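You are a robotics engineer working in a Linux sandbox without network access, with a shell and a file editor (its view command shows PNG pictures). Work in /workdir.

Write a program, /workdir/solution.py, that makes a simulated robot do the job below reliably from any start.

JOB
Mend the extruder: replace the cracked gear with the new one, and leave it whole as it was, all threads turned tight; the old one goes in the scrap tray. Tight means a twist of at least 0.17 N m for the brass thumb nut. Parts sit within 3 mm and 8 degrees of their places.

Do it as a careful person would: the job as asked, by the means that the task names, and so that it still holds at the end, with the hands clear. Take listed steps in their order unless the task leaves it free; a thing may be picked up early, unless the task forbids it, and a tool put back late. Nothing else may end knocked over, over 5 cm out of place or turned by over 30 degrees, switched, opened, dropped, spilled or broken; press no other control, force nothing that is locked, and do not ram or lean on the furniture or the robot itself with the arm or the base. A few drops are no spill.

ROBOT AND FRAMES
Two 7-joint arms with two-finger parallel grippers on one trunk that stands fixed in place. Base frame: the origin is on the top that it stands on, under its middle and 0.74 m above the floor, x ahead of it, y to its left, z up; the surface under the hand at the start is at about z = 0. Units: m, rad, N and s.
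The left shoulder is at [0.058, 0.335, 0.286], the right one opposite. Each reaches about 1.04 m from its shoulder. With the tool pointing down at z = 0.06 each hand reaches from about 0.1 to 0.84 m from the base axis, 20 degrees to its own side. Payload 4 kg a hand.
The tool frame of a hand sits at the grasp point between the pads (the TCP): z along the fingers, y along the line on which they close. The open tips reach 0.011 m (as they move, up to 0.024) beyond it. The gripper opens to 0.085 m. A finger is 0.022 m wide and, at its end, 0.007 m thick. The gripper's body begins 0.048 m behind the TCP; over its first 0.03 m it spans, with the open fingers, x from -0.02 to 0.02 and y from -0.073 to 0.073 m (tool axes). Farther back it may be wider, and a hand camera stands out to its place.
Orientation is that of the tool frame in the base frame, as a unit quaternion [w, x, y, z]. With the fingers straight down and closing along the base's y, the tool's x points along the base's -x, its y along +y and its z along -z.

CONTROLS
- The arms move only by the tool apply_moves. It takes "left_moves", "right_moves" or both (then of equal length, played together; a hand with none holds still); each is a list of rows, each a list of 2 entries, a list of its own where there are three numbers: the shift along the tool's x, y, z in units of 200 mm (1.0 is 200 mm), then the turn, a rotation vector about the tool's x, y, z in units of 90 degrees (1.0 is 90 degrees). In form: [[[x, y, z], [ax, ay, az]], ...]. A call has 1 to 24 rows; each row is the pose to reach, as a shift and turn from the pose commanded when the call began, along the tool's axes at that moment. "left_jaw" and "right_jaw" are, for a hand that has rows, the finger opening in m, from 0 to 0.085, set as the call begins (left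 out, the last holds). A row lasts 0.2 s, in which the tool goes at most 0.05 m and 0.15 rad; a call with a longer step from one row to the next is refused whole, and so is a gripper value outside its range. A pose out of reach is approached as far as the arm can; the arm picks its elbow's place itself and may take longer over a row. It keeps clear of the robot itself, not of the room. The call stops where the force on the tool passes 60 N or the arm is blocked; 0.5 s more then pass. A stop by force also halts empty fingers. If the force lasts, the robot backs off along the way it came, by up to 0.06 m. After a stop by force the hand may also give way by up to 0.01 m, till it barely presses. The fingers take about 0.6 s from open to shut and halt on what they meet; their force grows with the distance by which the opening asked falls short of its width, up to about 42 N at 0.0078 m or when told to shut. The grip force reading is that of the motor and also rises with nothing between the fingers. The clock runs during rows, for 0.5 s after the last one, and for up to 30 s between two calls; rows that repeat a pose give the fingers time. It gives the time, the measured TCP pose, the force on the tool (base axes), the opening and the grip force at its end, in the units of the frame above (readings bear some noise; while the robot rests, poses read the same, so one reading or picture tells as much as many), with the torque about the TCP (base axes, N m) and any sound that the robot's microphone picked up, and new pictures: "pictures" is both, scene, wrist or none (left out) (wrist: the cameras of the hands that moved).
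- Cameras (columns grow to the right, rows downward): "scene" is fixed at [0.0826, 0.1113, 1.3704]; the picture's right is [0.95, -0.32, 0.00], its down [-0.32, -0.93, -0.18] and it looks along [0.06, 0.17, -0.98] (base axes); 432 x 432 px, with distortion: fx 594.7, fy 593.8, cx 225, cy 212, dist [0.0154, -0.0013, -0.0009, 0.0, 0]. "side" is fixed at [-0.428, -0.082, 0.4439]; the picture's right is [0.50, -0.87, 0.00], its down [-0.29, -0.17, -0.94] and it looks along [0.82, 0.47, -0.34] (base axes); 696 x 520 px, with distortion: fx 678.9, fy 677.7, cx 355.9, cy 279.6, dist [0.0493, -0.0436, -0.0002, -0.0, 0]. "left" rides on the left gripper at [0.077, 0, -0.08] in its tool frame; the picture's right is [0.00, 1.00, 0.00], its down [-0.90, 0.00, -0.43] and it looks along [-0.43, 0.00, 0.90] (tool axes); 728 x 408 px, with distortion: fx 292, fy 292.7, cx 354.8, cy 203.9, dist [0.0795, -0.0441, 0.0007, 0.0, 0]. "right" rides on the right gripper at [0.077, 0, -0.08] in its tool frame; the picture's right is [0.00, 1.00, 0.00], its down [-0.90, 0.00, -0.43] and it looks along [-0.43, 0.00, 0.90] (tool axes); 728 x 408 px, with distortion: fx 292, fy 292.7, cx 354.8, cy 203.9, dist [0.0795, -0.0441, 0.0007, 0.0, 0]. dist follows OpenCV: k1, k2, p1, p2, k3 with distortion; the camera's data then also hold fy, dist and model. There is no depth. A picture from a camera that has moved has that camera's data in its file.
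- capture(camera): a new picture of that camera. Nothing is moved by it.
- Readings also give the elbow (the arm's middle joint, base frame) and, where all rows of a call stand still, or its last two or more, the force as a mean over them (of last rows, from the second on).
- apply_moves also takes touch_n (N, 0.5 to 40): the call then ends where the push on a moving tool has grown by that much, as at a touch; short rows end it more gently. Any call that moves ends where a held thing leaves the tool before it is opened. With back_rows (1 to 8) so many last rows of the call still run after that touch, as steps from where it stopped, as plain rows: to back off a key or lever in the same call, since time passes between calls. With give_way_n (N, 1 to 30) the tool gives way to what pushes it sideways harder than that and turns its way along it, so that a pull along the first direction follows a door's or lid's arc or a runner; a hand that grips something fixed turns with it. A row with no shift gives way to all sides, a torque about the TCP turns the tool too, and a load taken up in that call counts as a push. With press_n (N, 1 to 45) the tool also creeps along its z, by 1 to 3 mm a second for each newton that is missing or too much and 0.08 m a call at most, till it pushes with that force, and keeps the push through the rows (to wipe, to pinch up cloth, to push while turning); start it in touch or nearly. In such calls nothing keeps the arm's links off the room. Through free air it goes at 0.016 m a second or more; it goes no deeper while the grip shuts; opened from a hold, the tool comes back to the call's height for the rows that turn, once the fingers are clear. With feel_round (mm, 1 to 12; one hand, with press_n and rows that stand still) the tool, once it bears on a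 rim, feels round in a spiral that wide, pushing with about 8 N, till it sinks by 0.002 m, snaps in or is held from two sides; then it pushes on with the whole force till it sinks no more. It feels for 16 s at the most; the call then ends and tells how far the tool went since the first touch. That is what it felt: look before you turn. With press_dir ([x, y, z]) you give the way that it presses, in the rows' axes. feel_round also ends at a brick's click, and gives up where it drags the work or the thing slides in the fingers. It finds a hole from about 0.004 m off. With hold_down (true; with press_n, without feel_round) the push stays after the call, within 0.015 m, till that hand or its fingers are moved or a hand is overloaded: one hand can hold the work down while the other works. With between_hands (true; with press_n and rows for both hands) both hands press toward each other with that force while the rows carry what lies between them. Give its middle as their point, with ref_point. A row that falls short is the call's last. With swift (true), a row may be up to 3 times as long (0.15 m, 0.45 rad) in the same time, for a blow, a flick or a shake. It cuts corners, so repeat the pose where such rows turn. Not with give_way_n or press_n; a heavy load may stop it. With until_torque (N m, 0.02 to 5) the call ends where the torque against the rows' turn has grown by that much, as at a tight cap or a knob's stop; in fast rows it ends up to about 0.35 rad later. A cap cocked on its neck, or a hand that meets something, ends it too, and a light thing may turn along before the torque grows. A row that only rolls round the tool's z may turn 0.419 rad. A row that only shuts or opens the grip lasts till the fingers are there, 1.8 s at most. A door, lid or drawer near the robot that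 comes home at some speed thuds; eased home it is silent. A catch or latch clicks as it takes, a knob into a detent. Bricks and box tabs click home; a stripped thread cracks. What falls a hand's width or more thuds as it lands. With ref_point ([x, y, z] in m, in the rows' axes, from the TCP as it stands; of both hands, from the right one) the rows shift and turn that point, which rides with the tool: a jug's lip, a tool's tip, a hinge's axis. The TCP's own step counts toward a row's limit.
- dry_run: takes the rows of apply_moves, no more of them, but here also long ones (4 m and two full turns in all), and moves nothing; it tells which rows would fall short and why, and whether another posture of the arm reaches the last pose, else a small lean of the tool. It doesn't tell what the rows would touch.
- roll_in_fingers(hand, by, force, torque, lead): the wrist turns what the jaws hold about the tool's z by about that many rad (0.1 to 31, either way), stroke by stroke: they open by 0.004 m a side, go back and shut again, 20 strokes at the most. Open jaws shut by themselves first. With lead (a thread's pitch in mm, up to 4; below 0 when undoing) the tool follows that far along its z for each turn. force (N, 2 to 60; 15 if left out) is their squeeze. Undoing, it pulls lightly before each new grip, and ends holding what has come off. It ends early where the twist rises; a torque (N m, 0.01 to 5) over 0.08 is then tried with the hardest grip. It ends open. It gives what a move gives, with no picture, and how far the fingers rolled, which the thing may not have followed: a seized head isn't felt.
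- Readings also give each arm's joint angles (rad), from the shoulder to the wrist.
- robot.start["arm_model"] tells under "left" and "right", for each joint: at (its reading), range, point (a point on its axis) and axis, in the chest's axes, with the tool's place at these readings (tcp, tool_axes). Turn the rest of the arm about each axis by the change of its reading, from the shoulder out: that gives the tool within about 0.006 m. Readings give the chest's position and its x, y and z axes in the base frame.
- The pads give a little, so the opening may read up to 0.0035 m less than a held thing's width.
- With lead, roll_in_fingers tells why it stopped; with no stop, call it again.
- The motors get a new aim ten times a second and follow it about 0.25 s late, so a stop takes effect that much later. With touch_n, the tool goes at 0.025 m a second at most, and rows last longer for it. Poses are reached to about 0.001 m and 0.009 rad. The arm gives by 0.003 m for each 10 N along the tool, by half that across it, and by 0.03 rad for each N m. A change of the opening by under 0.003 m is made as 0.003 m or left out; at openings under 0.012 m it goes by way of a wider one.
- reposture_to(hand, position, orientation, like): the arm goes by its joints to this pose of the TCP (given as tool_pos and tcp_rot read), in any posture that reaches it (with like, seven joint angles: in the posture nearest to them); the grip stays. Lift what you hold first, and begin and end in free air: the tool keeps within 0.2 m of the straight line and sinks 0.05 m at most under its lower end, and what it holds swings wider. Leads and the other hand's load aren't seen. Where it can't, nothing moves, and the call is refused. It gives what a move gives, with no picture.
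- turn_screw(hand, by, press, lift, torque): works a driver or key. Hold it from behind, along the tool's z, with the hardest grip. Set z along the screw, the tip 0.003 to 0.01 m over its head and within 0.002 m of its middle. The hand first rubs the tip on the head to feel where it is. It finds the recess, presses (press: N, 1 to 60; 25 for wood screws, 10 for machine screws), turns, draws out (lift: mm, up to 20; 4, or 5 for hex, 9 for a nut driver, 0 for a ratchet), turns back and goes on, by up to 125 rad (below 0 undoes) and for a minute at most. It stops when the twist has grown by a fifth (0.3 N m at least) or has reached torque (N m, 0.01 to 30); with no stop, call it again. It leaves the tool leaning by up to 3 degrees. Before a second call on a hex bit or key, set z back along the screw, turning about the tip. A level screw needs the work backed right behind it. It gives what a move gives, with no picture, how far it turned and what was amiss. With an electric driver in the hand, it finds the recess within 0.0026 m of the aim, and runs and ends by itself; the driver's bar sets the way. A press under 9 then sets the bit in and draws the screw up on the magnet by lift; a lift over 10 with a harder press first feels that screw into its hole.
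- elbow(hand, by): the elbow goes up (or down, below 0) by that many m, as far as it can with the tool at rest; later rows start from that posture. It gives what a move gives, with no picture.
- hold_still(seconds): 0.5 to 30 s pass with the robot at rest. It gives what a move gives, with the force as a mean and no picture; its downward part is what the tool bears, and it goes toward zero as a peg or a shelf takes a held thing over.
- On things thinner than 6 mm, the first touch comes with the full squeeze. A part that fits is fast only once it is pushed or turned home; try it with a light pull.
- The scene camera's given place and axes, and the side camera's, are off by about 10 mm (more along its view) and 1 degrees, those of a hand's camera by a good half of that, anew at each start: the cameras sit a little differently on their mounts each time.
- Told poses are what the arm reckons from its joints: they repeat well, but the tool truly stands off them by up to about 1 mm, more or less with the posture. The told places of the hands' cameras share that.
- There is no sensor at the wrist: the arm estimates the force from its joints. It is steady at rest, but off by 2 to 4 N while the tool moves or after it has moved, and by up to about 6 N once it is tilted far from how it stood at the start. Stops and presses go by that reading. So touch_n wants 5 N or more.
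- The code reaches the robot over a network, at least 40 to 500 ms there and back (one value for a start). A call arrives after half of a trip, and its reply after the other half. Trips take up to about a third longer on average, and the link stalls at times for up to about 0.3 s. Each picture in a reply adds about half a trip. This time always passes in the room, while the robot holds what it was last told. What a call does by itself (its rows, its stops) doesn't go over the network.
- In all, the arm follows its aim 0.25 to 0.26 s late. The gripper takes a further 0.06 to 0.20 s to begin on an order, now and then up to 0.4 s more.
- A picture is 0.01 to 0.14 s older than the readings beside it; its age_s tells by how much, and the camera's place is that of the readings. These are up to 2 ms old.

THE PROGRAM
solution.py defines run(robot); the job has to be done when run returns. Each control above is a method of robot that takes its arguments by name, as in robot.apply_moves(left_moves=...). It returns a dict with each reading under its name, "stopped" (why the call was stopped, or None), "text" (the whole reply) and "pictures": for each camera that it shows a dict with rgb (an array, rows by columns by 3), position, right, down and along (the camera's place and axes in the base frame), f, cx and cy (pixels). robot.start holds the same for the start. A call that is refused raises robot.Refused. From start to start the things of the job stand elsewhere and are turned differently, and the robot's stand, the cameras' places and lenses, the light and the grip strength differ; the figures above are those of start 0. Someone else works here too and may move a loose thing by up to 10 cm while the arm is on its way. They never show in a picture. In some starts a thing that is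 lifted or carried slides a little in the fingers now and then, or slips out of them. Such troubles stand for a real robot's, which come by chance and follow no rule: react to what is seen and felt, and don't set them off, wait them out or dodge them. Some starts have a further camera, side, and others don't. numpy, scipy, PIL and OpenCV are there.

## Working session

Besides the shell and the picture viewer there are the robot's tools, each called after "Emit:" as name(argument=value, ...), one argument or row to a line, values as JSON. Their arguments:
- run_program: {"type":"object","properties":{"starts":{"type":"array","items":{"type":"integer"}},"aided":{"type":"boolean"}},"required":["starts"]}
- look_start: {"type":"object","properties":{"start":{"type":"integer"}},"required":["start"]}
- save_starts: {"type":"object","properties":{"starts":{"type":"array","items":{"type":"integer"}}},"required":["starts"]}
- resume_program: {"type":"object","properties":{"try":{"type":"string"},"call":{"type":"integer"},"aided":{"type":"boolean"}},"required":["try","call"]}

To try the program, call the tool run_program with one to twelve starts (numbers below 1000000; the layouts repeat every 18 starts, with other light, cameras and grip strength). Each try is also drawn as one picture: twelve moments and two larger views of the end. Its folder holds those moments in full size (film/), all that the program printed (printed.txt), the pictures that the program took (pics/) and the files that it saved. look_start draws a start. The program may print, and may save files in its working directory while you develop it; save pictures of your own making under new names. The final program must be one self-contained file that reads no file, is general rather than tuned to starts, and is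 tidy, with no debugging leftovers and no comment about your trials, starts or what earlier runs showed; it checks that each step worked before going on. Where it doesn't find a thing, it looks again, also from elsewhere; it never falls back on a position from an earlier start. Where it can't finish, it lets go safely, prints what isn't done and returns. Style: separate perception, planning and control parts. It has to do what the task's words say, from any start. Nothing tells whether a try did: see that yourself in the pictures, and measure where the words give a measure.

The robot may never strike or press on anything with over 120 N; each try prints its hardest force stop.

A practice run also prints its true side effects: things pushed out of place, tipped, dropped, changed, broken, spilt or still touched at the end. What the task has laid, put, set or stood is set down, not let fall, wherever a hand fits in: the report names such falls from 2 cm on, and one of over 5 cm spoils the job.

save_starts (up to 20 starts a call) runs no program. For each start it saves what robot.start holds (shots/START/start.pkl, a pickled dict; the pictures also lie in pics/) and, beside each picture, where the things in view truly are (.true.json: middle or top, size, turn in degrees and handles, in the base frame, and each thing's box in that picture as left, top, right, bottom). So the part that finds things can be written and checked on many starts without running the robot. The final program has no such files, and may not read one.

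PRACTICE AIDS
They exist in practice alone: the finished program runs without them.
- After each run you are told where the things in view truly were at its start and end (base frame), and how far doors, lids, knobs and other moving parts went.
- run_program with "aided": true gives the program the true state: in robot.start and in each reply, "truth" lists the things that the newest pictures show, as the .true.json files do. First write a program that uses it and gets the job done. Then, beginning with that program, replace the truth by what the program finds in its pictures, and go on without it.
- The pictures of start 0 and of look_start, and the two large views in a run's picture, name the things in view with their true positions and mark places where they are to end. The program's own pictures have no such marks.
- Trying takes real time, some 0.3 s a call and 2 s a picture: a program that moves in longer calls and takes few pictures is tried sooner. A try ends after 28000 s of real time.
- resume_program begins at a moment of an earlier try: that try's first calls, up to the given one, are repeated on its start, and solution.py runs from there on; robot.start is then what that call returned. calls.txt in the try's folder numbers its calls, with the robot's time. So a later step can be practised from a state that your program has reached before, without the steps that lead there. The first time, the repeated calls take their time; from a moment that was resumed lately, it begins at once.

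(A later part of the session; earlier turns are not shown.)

```bash
cd /workdir && cut -c1-230 runs/015_start0/printed.txt | grep -v -E "(un)?wind<take_nut_off" | sed -n '38,250p' | sed -e 's/take_route<//; s/ l-\?0\.[0-9] / /; s/ o0\./ o./; s/the force on the tool changed.*/touch/; s/<_look2//' 
```

```text
   search extruder reach 0.06 score 0.07 [0.1108 0.1949 0.    ] ERR [ -4.2 -17.1   0. ] yaw -92.4 (true tilt 0)
   search new gear reach 0.7 score 0.15 [ 0.3802 -0.1632  0.    ] ERR [ 166.2 -536.2    0. ] yaw 0.0 (true tilt 0)
   search new gear reach 0.7 score 0.98 [0.2114 0.374  0.    ] ERR [-2.6  1.   0. ] yaw 0.0 (true tilt 0)
   search scrap tray reach 0.7 score 1.00 [0.4903 0.4661 0.    ] 
Done: finding the parts.
#27 t30.8 r go<travel<find_stroke n2 {'right_jaw': 0.035} p[0.1552 0.2505 0.1297] y-27.2 o.0349 F[-1.0, -0.6, -1.8] T[0.2, -0.32, -0.08] q7 -1.48  
   stroke lean 0 from -99 to 45
#32 t33.1 r descend<take_nut_off<_tno2 n7 {'touch_n': 6} p[0.1559 0.25   0.0992] y-27.5 o.0349 F[-0.9, -1.4, 1.1] T[0.35, -0.2, -0.04] q7 -1.46  
#65 capture right picture<look<note_hold
   hold thumb nut 0.63 moved [ 0.  -0.7  0. ] in hand [-0.3  0.5 28.5] ERR [ 0.3 -0.3 -0.4] yaw -0.0 (true tilt 0)
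#66 t141.6 r go<take_nut_off<_tno2 n19  p[0.1549 0.2494 0.1162] y-27.4 o.0239 F[-1.5, 0.2, -1.3] T[0.12, -0.25, -0.14] q7 -2.33  
#67 t142.3 r go<take_nut_off<_tno2 n1  p[0.1548 0.2492 0.1366] y-27.3 o.0239 F[-0.2, 0.5, -0.1] T[0.05, 0.01, -0.15] q7 -2.32  
#69 t147.1 r go<travel<set_down n17  p[0.1746 0.0922 0.0982] y89.6 o.0239 F[-0.7, -0.6, -0.3] T[0.16, -0.14, -0.05] q7 -0.68  
#70 t147.9 r go<set_down<park<stow n1  p[0.1748 0.0921 0.0646] y89.6 o.0239 F[0.1, -0.7, 1.7] T[0.14, -0.18, -0.07] q7 -0.72  
#71 t150.5 r descend<set_down<park<stow n9 {'touch_n': 6} p[0.1741 0.0916 0.0279] y90.0 o.0239 F[-0.6, -0.5, 0.1] T[0.16, -0.06, -0.07] q7 -0.75 STOP stopped in row 9 (right hand): touch
#72 t151.5 r set_jaw<release<set_down<park n1 {'right_jaw': 0.035} p[0.1742 0.0916 0.0278] y90.0 o.0349 F[-0.4, -0.2, -0.4] T[0.16, -0.07, -0.07] q7 -0.75  
#73 t152.6 r go<release<set_down<park n2  p[0.1743 0.0915 0.0976] y90.0 o.0349 F[-0.6, -0.8, -2.3] T[0.27, -0.07, -0.03] q7 -0.67  
Done: taking the first nut off.
#75 t155.2 r go<travel<find_stroke n8 {'right_jaw': 0.035} p[0.0748 0.1736 0.1295] y46.2 o.0349 F[0.1, -0.3, -1.5] T[0.12, -0.19, -0.15] q7 -1.42  
   stroke lean 0 from -52 to 144
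#80 t157.6 r descend<take_nut_off<_tno2 n7 {'touch_n': 6} p[0.0744 0.173  0.0997] y46.3 o.0349 F[-1.0, 0.3, 0.6] T[0.12, -0.12, -0.14] q7 -1.45  
#105 capture right picture<look<note_hold
   hold thumb nut 0.72 moved [-0.6  0.6  0. ] in hand [ 0.9  0.2 27.6] ERR [-0.4  0.5 -0.3] yaw -0.0 (true tilt 1)
#106 t257.6 r go<take_nut_off<_tno2 n13  p[0.0739 0.1729 0.1167] y91.6 o.0239 F[-1.0, 0.1, -1.4] T[0.13, -0.1, 0.0] q7 -0.44  
#107 t260.6 r go<take_nut_off<_tno2 n12  p[0.0747 0.1731 0.117 ] y46.3 o.0239 F[-0.5, -1.7, 0.0] T[0.29, -0.11, 0.04] q7 -1.10  
#108 t261.3 r go<take_nut_off<_tno2 n1  p[0.0744 0.1728 0.1369] y46.3 o.0239 F[-0.2, -1.2, -1.6] T[0.23, -0.22, -0.07] q7 -1.08  
#110 t264.6 r go<travel<set_down n11  p[0.2353 0.2921 0.1005] y29.4 o.0239 F[0.2, -0.5, -0.5] T[0.18, 0.01, -0.11] q7 -0.99  
#111 t265.5 r go<set_down<park<stow n1  p[0.2338 0.2906 0.0608] y29.3 o.0239 F[-0.3, -0.3, -1.6] T[0.15, -0.14, -0.05] q7 -1.01  
#112 t268.0 r descend<set_down<park<stow n9 {'touch_n': 6} p[0.2335 0.2918 0.0276] y29.3 o.0239 F[-1.5, -0.1, 1.2] T[0.22, -0.29, 0.01] q7 -1.02 STOP stopped in row 9 (right hand): touch
#113 t269.0 r set_jaw<release<set_down<park n1 {'right_jaw': 0.035} p[0.2334 0.2918 0.0274] y29.3 o.0349 F[-1.7, -0.4, 0.9] T[0.22, -0.3, 0.01] q7 -1.02  
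#114 t270.0 r go<release<set_down<park n2  p[0.2335 0.2911 0.0974] y29.4 o.0349 F[0.0, -2.2, -1.2] T[0.43, -0.11, -0.12] q7 -1.00  
Done: taking the second nut off.
#116 t272.5 r go<travel<hover n8 {'right_jaw': 0.047} p[0.1142 0.2124 0.1521] y43.1 o.0468 F[1.1, -0.1, -0.5] T[0.1, 0.14, -0.01] q7 -1.03  
#117 capture right picture<look<lift_off
   search idler bridge reach 0.006 score 0.67 [0.1189 0.2089 0.038 ] 
   locate idler bridge NONE
#118 t273.6 r go<grasp<lift_off<take_bridge_off n2  p[0.1148 0.2117 0.1101] y43.1 o.0468 F[0.8, -1.3, 0.0] T[0.25, 0.23, -0.02] q7 -1.05  
#119 t275.4 r descend<grasp<lift_off<take_bridge_off n6 {'touch_n': 6} p[0.1153 0.2114 0.0803] y43.6 o.0468 F[-1.0, -2.1, -0.1] T[0.48, -0.11, -0.09] q7 -1.05  
#120 t276.7 r set_jaw<grasp<lift_off<take_bridge_off n1 {'right_jaw': 0.0} p[0.1157 0.2115 0.0808] y43.6 o.0360 F[-1.4, -2.0, 0.0] T[0.47, -0.21, -0.03] q7 -1.05  
#121 capture right picture<look<note_hold
   hold idler bridge 0.35 moved [-0.2 -0.2  0. ] in hand [-0.8  0.  42.8] ERR [ 0.1 -0.1  0. ] yaw 0.5 (true tilt 0)
#122 t279.8 r lift_off<take_bridge_off n12 {'touch_n': 15} p[0.1156 0.2114 0.1395] y43.6 o.0360 F[0.1, -0.3, -3.6] T[0.19, -0.08, -0.05] q7 -1.03  
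#124 t283.2 r go<travel<set_down n12  p[-0.0444  0.131   0.1137] y-29.5 o.0360 F[1.2, -0.9, -1.7] T[0.25, 0.03, 0.01] q7 -2.47  
#125 t284.0 r go<set_down<park<stow n1  p[-0.0445  0.1315  0.0785] y-30.1 o.0360 F[2.2, -4.2, -0.8] T[0.73, 0.18, -0.07] q7 -2.48  
#126 t286.5 r descend<set_down<park<stow n9 {'touch_n': 6} p[-0.0452  0.1308  0.0428] y-29.5 o.0360 F[-1.3, -0.4, -1.5] T[0.24, -0.13, -0.11] q7 -2.50 STOP stopped in row 9 (right hand): touch
#127 t287.4 r set_jaw<release<set_down<park n1 {'right_jaw': 0.047} p[-0.0453  0.1309  0.0427] y-29.5 o.0476 F[-1.7, -1.3, 0.2] T[0.35, -0.24, -0.14] q7 -2.50  
#128 t288.6 r go<release<set_down<park n2  p[-0.0447  0.1312  0.1131] y-29.5 o.0476 F[-1.0, 0.7, -1.3] T[0.06, -0.13, 0.03] q7 -2.45  
Done: taking the bridge off.
#130 t290.6 r go<travel<hover n5 {'right_jaw': 0.025} p[0.1096 0.2061 0.1477] y-20.4 o.0244 F[-1.4, -1.9, -1.0] T[0.45, -0.25, -0.04] q7 -1.99  
#131 capture right picture<look<lift_off
   search cracked gear reach 0.006 score 0.81 [0.1081 0.2065 0.039 ] 
   locate cracked gear 0.79 [0.109  0.2061 0.039 ] ERR [-0.   0.1 -0. ] yaw 0.4 (true tilt 0)
#132 t291.8 r go<grasp<lift_off<scrap_old_gear n2  p[0.1092 0.2068 0.1054] y-20.4 o.0244 F[-0.4, 0.7, -1.3] T[0.12, -0.02, -0.07] q7 -2.00  
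#133 t293.5 r descend<grasp<lift_off<scrap_old_gear n6 {'touch_n': 6} p[0.1086 0.2058 0.0779] y-20.1 o.0244 F[0.2, -2.8, 2.3] T[0.49, -0.07, 0.03] q7 -2.00  
#134 t294.8 r set_jaw<grasp<lift_off<scrap_old_gear n1 {'right_jaw': 0.0} p[0.1088 0.2057 0.0776] y-20.0 o.0132 F[-1.2, -1.3, 1.5] T[0.42, -0.31, 0.05] q7 -2.01  
#135 capture right picture<look<note_hold
   hold cracked gear 0.46 moved [ 0.4 -0.5  0. ] in hand [ 0.6  0.4 38.6] ERR [ 0.4 -0.7 -0. ] yaw 0.3 (true tilt 0)
#136 t298.0 r lift_off<scrap_old_gear n12 {'touch_n': 15} p[0.1089 0.2056 0.136 ] y-20.1 o.0132 F[-0.5, -1.4, -1.3] T[0.29, -0.05, -0.06] q7 -1.98  
#138 t300.9 r go<travel<set_down n8  p[0.3219 0.2798 0.1086] y21.7 o.0132 F[1.5, -2.8, -0.8] T[0.53, 0.16, 0.03] q7 -0.95  
#139 t301.9 r go<set_down<park<stow n1  p[0.3214 0.2779 0.0746] y21.6 o.0132 F[-0.7, -1.2, -1.7] T[0.37, -0.22, -0.1] q7 -0.96  
#140 t304.3 r descend<set_down<park<stow n9 {'touch_n': 6} p[0.3223 0.2788 0.0388] y21.7 o.0132 F[0.5, -0.9, -0.2] T[0.22, 0.08, 0.06] q7 -0.96 STOP stopped in row 9 (right hand): touch
#141 t305.3 r set_jaw<release<set_down<park n1 {'right_jaw': 0.025} p[0.3213 0.2792 0.0387] y21.7 o.0252 F[1.3, -1.3, -1.0] T[0.31, 0.14, 0.06] q7 -0.96  
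#142 t307.0 r go<release<set_down<park n2  p[0.3224 0.2789 0.1076] y21.7 o.0252 F[-0.6, -0.8, -1.2] T[0.3, -0.06, 0.0] q7 -0.94  
#144 t311.0 r go<retire<ready n14  p[0.3776 0.0048 0.3405] y21.6 o.0252 F[0.6, 0.0, -0.5] T[0.11, 0.08, -0.25] q7 -0.57  
#146 t315.9 l go<travel<hover n14 {'left_jaw': 0.025} p[0.1988 0.5337 0.3776] y72.0 l8.1 o.0256 F[-1.2, -0.1, 1.1] T[-0.01, -0.16, 0.04] q7 -0.26  
#147 t319.3 l go<travel<hover n13 {'left_jaw': 0.025} p[0.325  0.2806 0.1109] y49.0 l10.2 o.0256 F[-0.8, -0.8, 0.6] T[0.12, 0.01, 0.16] q7 -0.86  
#148 capture left picture<look<fetch
   search cracked gear reach 0.035 score 0.96 [0.3223 0.2879 0.    ] 
   locate cracked gear 0.82 [0.3244 0.2893 0.0027] ERR [ 2.7 10.3  2.7] yaw 0.3 (true tilt 0)
#150 t321.9 l go<travel<travel_to_any n7  p[0.3244 0.2946 0.1566] y96.2 o.0256 F[-1.9, -1.5, 0.8] T[0.22, -0.35, -0.11] q7 -1.83  
#151 capture left picture<look<calibrate_on
   search cracked gear reach 0.035 score 1.00 [0.3161 0.2859 0.    ] 
   locate cracked gear 0.84 [0.3163 0.2879 0.0043] ERR [-5.6  9.   4.3] yaw 0.5 (true tilt 0)
#153 t323.5 l go<travel<travel_to_any n2  p[0.3229 0.2943 0.0863] y96.1 o.0256 F[-1.6, 0.4, 1.0] T[-0.02, -0.16, 0.21] q7 -1.86  
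#154 capture left picture<look<calibrate_on
   search cracked gear reach 0.035 score 0.70 [0.3174 0.2851 0.    ] 
   locate cracked gear 0.79 [0.3169 0.2866 0.003 ] ERR [-5.   7.9  3. ] yaw 0.5 (true tilt 0)
#156 t326.6 l go<travel<travel_to_any n10  p[0.3298 0.2914 0.0855] y21.4 o.0256 F[-1.8, -0.5, 0.2] T[-0.02, -0.13, -0.07] q7 -0.91  
#157 capture left picture<look<calibrate_on
   search cracked gear reach 0.035 score 0.77 [0.3256 0.2855 0.    ] 
   locate cracked gear 0.82 [0.328  0.2864 0.0032] ERR [6.3 7.4 3.2] yaw 0.5 (true tilt 0)
#159 t329.1 l go<travel<travel_to_any n6  p[0.3305 0.3413 0.1158] y-24.0 o.0256 F[-1.7, 0.8, 0.2] T[-0.13, -0.43, -0.18] q7 -0.02  
#160 capture left picture<look<calibrate_on
   search cracked gear reach 0.035 score 0.97 [0.3299 0.2792 0.    ] 
   locate cracked gear 0.87 [0.3321 0.2803 0.0037] ERR [10.2  1.3  3.7] yaw 0.6 (true tilt 0)
#162 t333.1 l go<travel<travel_to_any n14  p[0.3273 0.3035 0.0863] y-98.4 o.0256 F[-2.5, 0.4, 0.7] T[-0.2, -0.22, -0.05] q7 0.70  
#163 capture left picture<look<calibrate_on
   search cracked gear reach 0.035 score 1.00 [0.3265 0.2718 0.    ] 
   locate cracked gear 0.66 [0.3259 0.2701 0.0052] ERR [ 3.8 -9.   5.2] yaw 0.9 (true tilt 0)
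   calibrate 5 [ 3.7  5.3  7.2 -4.6  5.3  2.5] [0.3224 0.2794 0.    ] 26.546757281952196 ERR [ 0.4  0.4 -0. ] yaw 0.5 (true tilt 0)
#165 t336.8 l go<travel<hover n12 {'left_jaw': 0.025} p[0.3316 0.3394 0.1109] y-43.9 l3.6 o.0256 F[-0.7, -0.4, 0.0] T[0.07, -0.01, -0.14] q7 0.17  
#166 t339.9 l go<travel<hover n12 {'left_jaw': 0.025} p[0.3244 0.2818 0.1104] y49.0 l10.1 o.0256 F[-1.6, 0.0, 0.1] T[0.02, -0.03, 0.1] q7 -1.00  
#167 capture left picture<look<fetch
   search cracked gear reach 0.035 score 0.98 [0.3206 0.2785 0.    ] 
   locate cracked gear 0.76 [0.3223 0.2792 0.    ] ERR [0.3 0.2 0. ] yaw 0.4 (true tilt 0)
#168 t341.2 l go<grasp<fetch<fetch_for n2  p[0.3246 0.2815 0.0676] y48.9 l9.8 o.0256 F[-1.6, -1.0, 1.9] T[0.18, -0.25, 0.15] q7 -1.06  
#169 t343.0 l descend<grasp<fetch<fetch_for n6 {'touch_n': 6} p[0.3246 0.2817 0.0405] y48.9 l10.2 o.0256 F[-1.1, -1.0, -0.4] T[-0.03, -0.23, 0.28] q7 -1.06  
#170 t344.2 l set_jaw<grasp<fetch<fetch_for n1 {'left_jaw': 0.0} p[0.3244 0.2817 0.0407] y49.1 l10.0 o.0140 F[-0.4, -1.9, 0.0] T[0.1, -0.2, 0.08] q7 -1.07  
#171 capture left picture<look<note_hold
   hold cracked gear 0.56 moved [ 0.3 -0.4  0. ] in hand [ 3.7  0.5 40.7] ERR [ 0.4 -1.1  0. ] yaw 2.1 (true tilt 0)
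#172 t345.4 l go<fetch<fetch_for<scrap_old_gear n2  p[0.3249 0.2817 0.111 ] y49.1 l9.9 o.0140 F[-1.3, -0.6, -0.3] T[0.07, -0.21, -0.07] q7 -1.02  
#174 t348.2 l go<travel<travel_to_any n6  p[0.4747 0.4488 0.16  ] y47.9 l10.1 o.0140 F[-0.8, -0.2, -0.6] T[-0.12, -0.14, -0.21] q7 -0.68  
#175 capture left picture<look<look_at
   search scrap tray reach 0.13 score 0.57 [0.4943 0.4588 0.    ] ERR [-3.7 -5.2  0. ] yaw 89.4 (true tilt 0)
#177 t350.4 l go<travel<set_down n2  p[0.4964 0.4628 0.1146] y46.2 l9.9 o.0140 F[-2.3, -0.3, 0.7] T[-0.15, -0.42, -0.08] q7 -0.65  
#178 t351.2 l go<set_down<put_in_tray<scrap_old_gear n1  p[0.4965 0.4617 0.0794] y46.8 l10.3 o.0140 F[-1.8, -0.8, 1.0] T[0.01, -0.43, 0.01] q7 -0.66  
#179 t353.8 l descend<set_down<put_in_tray<scrap_old_gear n9 {'touch_n': 6} p[0.4957 0.4615 0.0444] y46.3 l10.0 o.0136 F[-1.1, -1.1, 1.3] T[0.1, -0.13, 0.06] q7 -0.68 STOP stopped in row 9 (left hand): the force on the tool chang
#180 t354.8 l set_jaw<release<set_down<put_in_tray n1 {'left_jaw': 0.025} p[0.4957 0.4615 0.0442] y46.3 l10.0 o.0248 F[-0.9, -1.0, 0.7] T[0.12, -0.17, 0.05] q7 -0.68  
#181 t356.5 l go<release<set_down<put_in_tray n2  p[0.4961 0.4611 0.1134] y46.3 l10.0 o.0248 F[-1.2, -0.8, 0.8] T[0.12, -0.07, -0.17] q7 -0.65  
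#183 t357.9 l go<travel<travel_to_any n2  p[0.4593 0.4224 0.1602] y46.5 o.0248 F[-1.4, -0.2, 0.2] T[0.04, -0.18, -0.12] q7 -0.79  
#184 capture left picture<look<look_at
   search scrap tray reach 0.13 score 0.70 [0.4927 0.4555 0.    ] ERR [-5.3 -8.5  0. ] yaw 89.4 (true tilt 0)
   search gear reach 0.03 score 1.00 [0.493  0.4595 0.004 ] 
Done: scrapping the cracked gear.
#186 t363.8 l go<retire<ready n18  p[0.0627 0.8086 0.3809] y46.5 o.0248 F[-1.0, 0.1, 0.3] T[0.05, -0.19, -0.08] q7 0.76  
#188 t368.3 r go<travel<hover n17 {'right_jaw': 0.025} p[0.2089 0.371  0.1111] y77.9 l-9.9 o.0252 F[0.6, 0.0, 0.7] T[0.09, 0.08, -0.11] q7 -0.21  
#189 capture right picture<look<fetch
   search new gear reach 0.035 score 0.94 [0.2149 0.3736 0.    ] 
   locate new gear 0.75 [0.2144 0.3722 0.    ] ERR [ 0.4 -0.8  0. ] yaw 0.7 (true tilt 0)
#190 t370.3 r go<grasp<fetch<fetch_for n2  p[0.2139 0.3688 0.0677] y77.9 l-10.1 o.0252 F[0.1, -1.8, -0.4] T[0.41, -0.22, -0.05] q7 -0.24  
#191 t372.1 r descend<grasp<fetch<fetch_for n6 {'touch_n': 6} p[0.2137 0.3688 0.0408] y77.9 l-10.1 o.0252 F[-1.2, -1.6, 2.6] T[0.26, -0.16, -0.04] q7 -0.25  
#192 t373.4 r set_jaw<grasp<fetch<fetch_for n1 {'right_jaw': 0.0} p[0.2136 0.3688 0.0406] y77.8 l-10.0 o.0140 F[0.3, -0.7, 1.0] T[0.26, -0.06, -0.04] q7 -0.25  
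#193 capture right picture<look<note_hold
   hold new gear 0.44 moved [0.1 0.5 0. ] in hand [-3.1  0.  40.7] ERR [-0.2 -0.4  0. ] yaw 0.6 (true tilt 0)
#194 t374.7 r go<fetch<fetch_for<put_on n2  p[0.214  0.3687 0.1108] y77.9 l-10.1 o.0140 F[-0.8, -0.5, 0.3] T[0.21, -0.23, -0.06] q7 -0.21  
#196 t377.2 r go<travel<set_down n7  p[0.306  0.2642 0.1114] y22.2 l-10.1 o.0140 F[-0.6, 0.7, -0.9] T[0.04, -0.05, -0.19] q7 -1.07  
#197 t378.7 r go<set_down<park<fetch_for n1  p[0.3059 0.2647 0.0767] y22.3 l-9.7 o.0140 F[-0.4, 0.4, -1.5] T[0.04, -0.1, -0.06] q7 -1.09  
#198 t381.2 r descend<set_down<park<fetch_for n9 {'touch_n': 6} p[0.3047 0.2654 0.0407] y22.2 l-10.0 o.0140 F[-1.2, 1.4, 0.3] T[-0.15, -0.27, -0.18] q7 -1.11 STOP stopped in row 9 (right hand): touch
#199 t382.9 r set_jaw<release<set_down<park n1 {'right_jaw': 0.025} p[0.3046 0.2656 0.0394] y22.2 l-10.0 o.0248 F[0.2, 0.0, 2.2] T[0.07, -0.05, -0.07] q7 -1.11  
#200 t383.9 r go<release<set_down<park n2  p[0.3049 0.2648 0.1098] y22.3 l-10.0 o.0248 F[-2.8, -0.8, -1.6] T[0.21, -0.48, -0.24] q7 -1.07  
#202 t385.9 r go<travel<hover n6 {'right_jaw': 0.025} p[0.3082 0.2672 0.1089] y67.8 o.0248 F[-1.4, -0.1, 0.0] T[0.3, -0.29, 0.03] q7 -0.20  
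#203 capture right picture<look<fetch
   search new gear reach 0.035 score 1.00 [0.3079 0.2668 0.    ] 
   locate new gear 0.73 [0.308  0.2668 0.    ] ERR [ 0.  -0.2 -0. ] yaw 0.0 (true tilt 0)
#204 t387.1 r go<grasp<fetch<fetch_for n2  p[0.3079 0.2675 0.0656] y67.2 o.0248 F[-0.2, -0.2, 1.5] T[0.09, -0.01, -0.11] q7 -0.23  
#205 t388.9 r descend<grasp<fetch<fetch_for n6 {'touch_n': 6} p[0.3087 0.2659 0.0397] y67.2 o.0248 F[-0.6, -0.8, 1.9] T[0.38, -0.24, 0.0] q7 -0.24  
#206 t390.2 r set_jaw<grasp<fetch<fetch_for n1 {'right_jaw': 0.0} p[0.3087 0.266  0.04  ] y67.2 o.0140 F[-0.6, -0.7, 2.1] T[0.36, -0.27, -0.01] q7 -0.24  
#207 capture right picture<look<note_hold
   hold new gear 0.46 moved [0.  0.6 0. ] in hand [ 0.9 -0.2 40. ] ERR [-0. -0.  0.] yaw -0.6 (true tilt 0)
#208 t391.3 r go<fetch<fetch_for<put_on n2  p[0.3086 0.2668 0.1102] y67.2 o.0140 F[1.3, -0.8, -2.1] T[0.26, 0.05, -0.08] q7 -0.22  
#210 t394.8 r go<travel<put_on n13  p[0.1085 0.2049 0.1412] y-20.0 o.0140 F[-0.7, -1.4, -1.3] T[0.35, -0.07, -0.05] q7 -1.93  
#211 capture right picture<look<check_hold
   in hand new gear 0.60 change [ 0.  -0.5 -0.3] tilt 0.8 ERR [0.4 0.3 0.9] yaw -0.8 (true tilt 0)
#212 t395.7 r go<put_on<fit_new_gear n1  p[0.1078 0.2072 0.1169] y-19.9 o.0140 F[-0.3, -0.2, -1.2] T[0.13, -0.15, -0.16] q7 -1.94  
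#213 t398.4 r descend<put_on<fit_new_gear n9 {'touch_n': 6} p[0.1078 0.2062 0.0785] y-20.5 l-1.4 o.0140 F[-1.1, -0.4, 1.3] T[0.06, -0.25, 0.04] q7 -1.96 STOP stopped in row 9 (right hand): touch
#214 t399.3 r set_jaw<release<fit_new_gear n1 {'right_jaw': 0.025} p[0.1078 0.2062 0.0784] y-20.5 l-1.4 o.0248 F[-1.3, -0.2, 0.8] T[0.07, -0.26, 0.04] q7 -1.96  
#215 t400.3 r go<release<fit_new_gear n2  p[0.108  0.2061 0.1492] y-20.4 l-1.2 o.0248 F[0.5, -0.6, -0.4] T[0.17, -0.01, -0.13] q7 -1.94  
Done: fitting the new gear.
#217 t402.1 r go<travel<hover n5 {'right_jaw': 0.047} p[-0.046   0.1311  0.1126] y-29.7 o.0468 F[2.8, 0.6, -0.2] T[0.21, 0.34, -0.04] q7 -2.38  
#218 capture right picture<look<fetch
   search idler bridge reach 0.035 score 0.92 [-0.0449  0.1313  0.    ] 
   locate idler bridge 0.70 [-0.045   0.1313  0.    ] ERR [-0.   0.3  0. ] yaw 0.4 (true tilt 0)
#219 t403.3 r go<grasp<fetch<fetch_for n2  p[-0.0447  0.1319  0.0719] y-29.5 o.0468 F[0.2, -2.2, 0.0] T[0.41, -0.18, 0.0] q7 -2.38  
#220 t405.1 r descend<grasp<fetch<fetch_for n6 {'touch_n': 6} p[-0.0446  0.1317  0.0435] y-29.7 o.0468 F[-0.8, -2.2, 1.3] T[0.36, -0.12, -0.03] q7 -2.38  
#221 t406.4 r set_jaw<grasp<fetch<fetch_for n1 {'right_jaw': 0.0} p[-0.0443  0.1317  0.0434] y-30.1 o.0356 F[-0.2, -0.6, 1.6] T[0.28, 0.04, 0.02] q7 -2.39  
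#222 capture right picture<look<note_hold
   hold idler bridge 0.45 moved [-0.3 -0.2  0. ] in hand [-0.5  0.3 43.4] ERR [ 0.1 -0.1  0. ] yaw 0.1 (true tilt 0)
#223 t407.7 r go<fetch<fetch_for<put_on n2  p[-0.0444  0.1314  0.1139] y-30.1 o.0356 F[-0.1, -1.5, -1.6] T[0.24, -0.07, -0.03] q7 -2.40  
#225 t410.9 r go<travel<put_on n12  p[0.1152 0.2132 0.1435] y43.3 o.0356 F[-3.0, 1.1, -0.5] T[-0.1, -0.55, -0.11] q7 -0.95  
#226 capture right picture<look<check_hold
   in hand idler bridge 0.86 change [-0.2  0.2 -1.1] tilt 0.4 ERR [ 0.1 -0.6 -1. ] yaw 0.5 (true tilt 0)
#227 t411.9 r go<put_on<fit_bridge n1  p[0.1146 0.2118 0.1323] y43.2 o.0356 F[2.1, -0.7, 0.2] T[0.12, 0.19, -0.15] q7 -0.95  
#228 t414.9 r descend<put_on<fit_bridge n11 {'touch_n': 6} p[0.1151 0.2124 0.0816] y43.2 o.0356 F[-0.1, -1.7, 3.4] T[0.38, -0.08, -0.15] q7 -0.98 STOP stopped in row 11 (right hand): touch
#229 t415.9 r set_jaw<release<fit_bridge n1 {'right_jaw': 0.047} p[0.1151 0.2126 0.0816] y43.2 o.0476 F[-0.2, -1.5, 3.5] T[0.37, -0.06, -0.13] q7 -0.98  
#230 t416.9 r go<release<fit_bridge n2  p[0.1155 0.2123 0.152 ] y43.2 o.0476 F[-0.7, -0.9, 0.0] T[0.23, -0.17, -0.11] q7 -0.94  
Done: fitting the bridge.
#232 t419.7 r go<travel<hover n10 {'right_jaw': 0.035} p[0.2338 0.2919 0.0976] y74.3 o.0356 F[-1.2, -1.0, 0.7] T[0.18, -0.25, -0.08] q7 -0.22  
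#233 capture right picture<look<fetch
   search thumb nut reach 0.035 score 1.00 [0.2338 0.292  0.    ] 
   locate thumb nut 0.70 [0.2338 0.292  0.    ] ERR [-0.2 -0.   0. ] yaw 0.0 (true tilt 0)
#234 t420.9 r go<grasp<fetch<fetch_for n2  p[0.2331 0.2914 0.0527] y74.5 o.0356 F[-1.0, -0.2, -0.6] T[0.17, -0.23, -0.04] q7 -0.25  
#235 t422.5 r descend<grasp<fetch<fetch_for n5 {'touch_n': 6} p[0.2336 0.2924 0.0277] y74.4 o.0356 F[0.0, -1.5, -0.5] T[0.36, -0.06, -0.03] q7 -0.26  
#236 t423.8 r set_jaw<grasp<fetch<fetch_for n1 {'right_jaw': 0.0} p[0.2347 0.2922 0.0283] y74.4 o.0239 F[0.4, 1.0, 0.0] T[0.09, -0.05, -0.1] q7 -0.26  
#237 capture right picture<look<note_hold
   hold thumb nut 0.60 moved [-0.2 -0.9  0. ] in hand [-1.5  0.1 28.3] ERR [ 0.4 -0.1 -0. ] yaw -0.0 (true tilt 1)
#238 t425.0 r go<fetch<fetch_for<put_on n2  p[0.2341 0.2918 0.0975] y74.5 o.0239 F[0.7, -0.5, -2.4] T[0.14, -0.01, -0.04] q7 -0.23  
#240 t427.8 r go<travel<put_on n10  p[0.075  0.1749 0.1305] y45.9 o.0239 F[0.0, -1.5, 0.2] T[0.34, 0.03, 0.0] q7 -1.00  
#241 capture right picture<look<check_hold
   in hand thumb nut 0.68 change [-0.  -0.   0.1] tilt 0.2 ERR [-0.  -0.1  0.3] yaw -0.0 (true tilt 1)
#242 t428.7 r go<put_on<put_nut_on n1  p[0.0754 0.1746 0.1161] y46.5 o.0239 F[0.5, 0.8, 0.2] T[-0.08, -0.09, -0.12] q7 -1.01  
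#243 t430.3 r descend<put_on<put_nut_on n4 {'touch_n': 6} p[0.0748 0.1742 0.1041] y46.5 o.0239 F[-0.2, -0.8, 0.5] T[0.4, -0.2, 0.0] q7 -1.01 STOP stopped in row 4 (right hand): touch
#244 t431.3 r set_jaw<release<put_nut_on n1 {'right_jaw': 0.035} p[0.0748 0.1741 0.104 ] y46.5 o.0349 F[-0.6, -1.0, -0.1] T[0.4, -0.23, -0.01] q7 -1.01  
#245 t433.8 r unwind<put_nut_on n8 {'right_jaw': 0.035} p[0.0748 0.173  0.1041] y144.4 o.0349 F[-1.4, 0.5, -0.5] T[0.03, -0.25, 0.01] q7 0.24  
#246 t437.6 r wind<put_nut_on n12 {'right_jaw': 0.022} p[0.0743 0.1734 0.1031] y-51.8 o.0244 F[0.2, -0.1, 0.6] T[-0.01, 0.12, -0.1] q7 -2.00  
#247 t441.6 r unwind<put_nut_on n12 {'right_jaw': 0.035} p[0.0743 0.1734 0.1039] y144.7 o.0356 F[-0.1, 0.0, -1.1] T[0.19, -0.11, -0.09] q7 0.28  
#248 t445.9 r wind<put_nut_on n14 {'right_jaw': 0.022} p[0.0742 0.1733 0.1028] y-52.5 o.0237 F[0.2, 3.6, -4.7] T[0.08, -0.07, 0.04] q7 -2.01  
#249 t449.8 r unwind<put_nut_on n12 {'right_jaw': 0.035} p[0.0744 0.1735 0.1023] y144.0 o.0349 F[0.8, -1.4, -0.1] T[0.35, -0.02, 0.07] q7 0.25  
#250 t453.6 r wind<put_nut_on n12 {'right_jaw': 0.022} p[0.0742 0.1734 0.102 ] y-51.8 o.0244 F[1.8, 2.5, -0.2] T[0.29, 0.0, -0.07] q7 -1.99  
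#251 t457.8 r unwind<put_nut_on n12 {'right_jaw': 0.035} p[0.0739 0.1724 0.1025] y144.5 o.0356 F[-0.5, -1.8, 0.1] T[0.5, -0.13, -0.09] q7 0.30  
#252 t461.7 r wind<put_nut_on n12 {'right_jaw': 0.022} p[0.0741 0.1733 0.1022] y-51.8 o.0237 F[0.8, -1.9, -0.2] T[0.42, -0.05, 0.01] q7 -1.99  
#253 t465.9 r unwind<put_nut_on n12 {'right_jaw': 0.035} p[0.0739 0.1731 0.1024] y144.3 o.0349 F[0.2, 1.0, 1.6] T[-0.06, -0.15, -0.21] q7 0.30  
#254 t469.8 r wind<put_nut_on n12 {'right_jaw': 0.022} p[0.0747 0.1728 0.1021] y-51.6 o.0244 F[-0.2, -1.4, -0.6] T[0.31, 0.03, -0.16] q7 -1.98  
#255 t473.9 r unwind<put_nut_on n12 {'right_jaw': 0.035} p[0.0747 0.1732 0.102 ] y144.6 o.0356 F[0.2, 0.5, 2.4] T[0.09, -0.05, -0.11] q7 0.28  
#256 t477.7 r wind<put_nut_on n12 {'right_jaw': 0.022} p[0.0742 0.1731 0.1013] y-52.1 o.0237 F[1.6, 0.1, 0.3] T[0.19, -0.1, -0.09] q7 -2.00  
#257 t481.7 r unwind<put_nut_on n12 {'right_jaw': 0.035} p[0.0744 0.1729 0.1013] y144.4 o.0349 F[0.8, 0.9, 1.1] T[-0.07, -0.02, 0.05] q7 0.28  
#258 t485.5 r wind<put_nut_on n12 {'right_jaw': 0.022} p[0.0742 0.1731 0.1001] y-52.1 o.0244 F[3.3, -1.8, -0.3] T[0.04, -0.1, 0.01] q7 -2.00  
#259 t489.7 r unwind<put_nut_on n12 {'right_jaw': 0.035} p[0.0737 0.1736 0.1003] y144.3 o.0356 F[0.1, -1.0, 0.0] T[0.24, -0.19, -0.05] q7 0.27  
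#260 t493.5 r wind<put_nut_on n12 {'right_jaw': 0.022} p[0.0739 0.1734 0.1006] y-51.8 o.0237 F[-0.4, 2.3, -1.7] T[0.17, -0.13, -0.01] q7 -2.00  
#261 t497.6 r unwind<put_nut_on n12 {'right_jaw': 0.035} p[0.0747 0.1731 0.1009] y144.5 o.0349 F[-0.7, 0.2, 0.6] T[0.03, -0.18, 0.0] q7 0.28  
#262 t501.4 r wind<put_nut_on n12 {'right_jaw': 0.022} p[0.0742 0.1732 0.1   ] y-52.0 o.0244 F[0.2, 1.2, 1.8] T[0.38, -0.17, 0.05] q7 -2.00  
#263 t505.4 r unwind<put_nut_on n12 {'right_jaw': 0.035} p[0.0741 0.1728 0.1   ] y144.3 o.0356 F[-0.2, -1.6, -0.8] T[0.29, -0.16, -0.11] q7 0.27  
#264 t509.4 r wind<put_nut_on n12 {'right_jaw': 0.022} p[0.074  0.1731 0.0994] y-52.0 o.0237 F[0.4, 2.5, -1.7] T[0.15, -0.01, -0.11] q7 -2.01  
#265 t513.5 r unwind<put_nut_on n12 {'right_jaw': 0.035} p[0.0737 0.1726 0.0995] y144.3 o.0349 F[-0.6, -0.8, -0.7] T[0.15, -0.09, -0.07] q7 0.26  
#266 t517.3 r wind<put_nut_on n12 {'right_jaw': 0.022} p[0.0742 0.1729 0.0987] y-51.4 o.0244 F[-1.4, -0.8, 0.6] T[0.07, -0.31, 0.05] q7 -2.02  
#267 t518.6 hold_still held_twist<_ht2<tighten<put_nut_on n0 {'seconds': 0.5} p[0.0742 0.1729 0.0987] y-51.4 o.0244 F[-1.9, 0.0, 0.6] T[0.12, -0.31, 0.0] q7 -2.02  
#268 t519.5 r set_jaw<held_twist<_ht2<tighten n1 {'right_jaw': 0.035} p[0.0742 0.1729 0.0986] y-51.4 o.0356 F[-1.7, -0.7, 0.6] T[0.08, -0.26, 0.0] q7 -2.02  
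#269 t520.6 hold_still held_twist<_ht2<tighten<put_nut_on n0 {'seconds': 0.5} p[0.0742 0.1729 0.0986] y-51.4 o.0356 F[-1.8, -0.7, 0.6] T[0.09, -0.26, 0.0] q7 -2.02  
   twist 0.00
#270 t524.5 r unwind<put_nut_on n12 {'right_jaw': 0.035} p[0.0748 0.1731 0.0994] y144.5 o.0356 F[0.7, -0.3, -0.5] T[0.12, 0.02, -0.17] q7 0.28  
#271 t528.4 r wind<put_nut_on n12 {'right_jaw': 0.022} p[0.0743 0.1735 0.0992] y-51.8 o.0239 F[1.1, 0.5, -0.4] T[0.02, -0.19, 0.03] q7 -2.02  
#272 t529.5 hold_still held_twist<_ht2<tighten<put_nut_on n0 {'seconds': 0.5} p[0.0743 0.1735 0.0992] y-51.8 o.0239 F[1.7, 0.9, -0.4] T[0.09, -0.3, -0.04] q7 -2.02  
#273 t530.6 r set_jaw<held_twist<_ht2<tighten n1 {'right_jaw': 0.035} p[0.0739 0.1735 0.0991] y-51.8 o.0351 F[0.4, -0.1, -1.1] T[0.13, -0.09, -0.16] q7 -2.02  
#274 t531.7 hold_still held_twist<_ht2<tighten<put_nut_on n0 {'seconds': 0.5} p[0.0739 0.1735 0.0992] y-51.8 o.0351 F[0.4, 0.0, -1.1] T[0.13, -0.09, -0.16] q7 -2.02  
```

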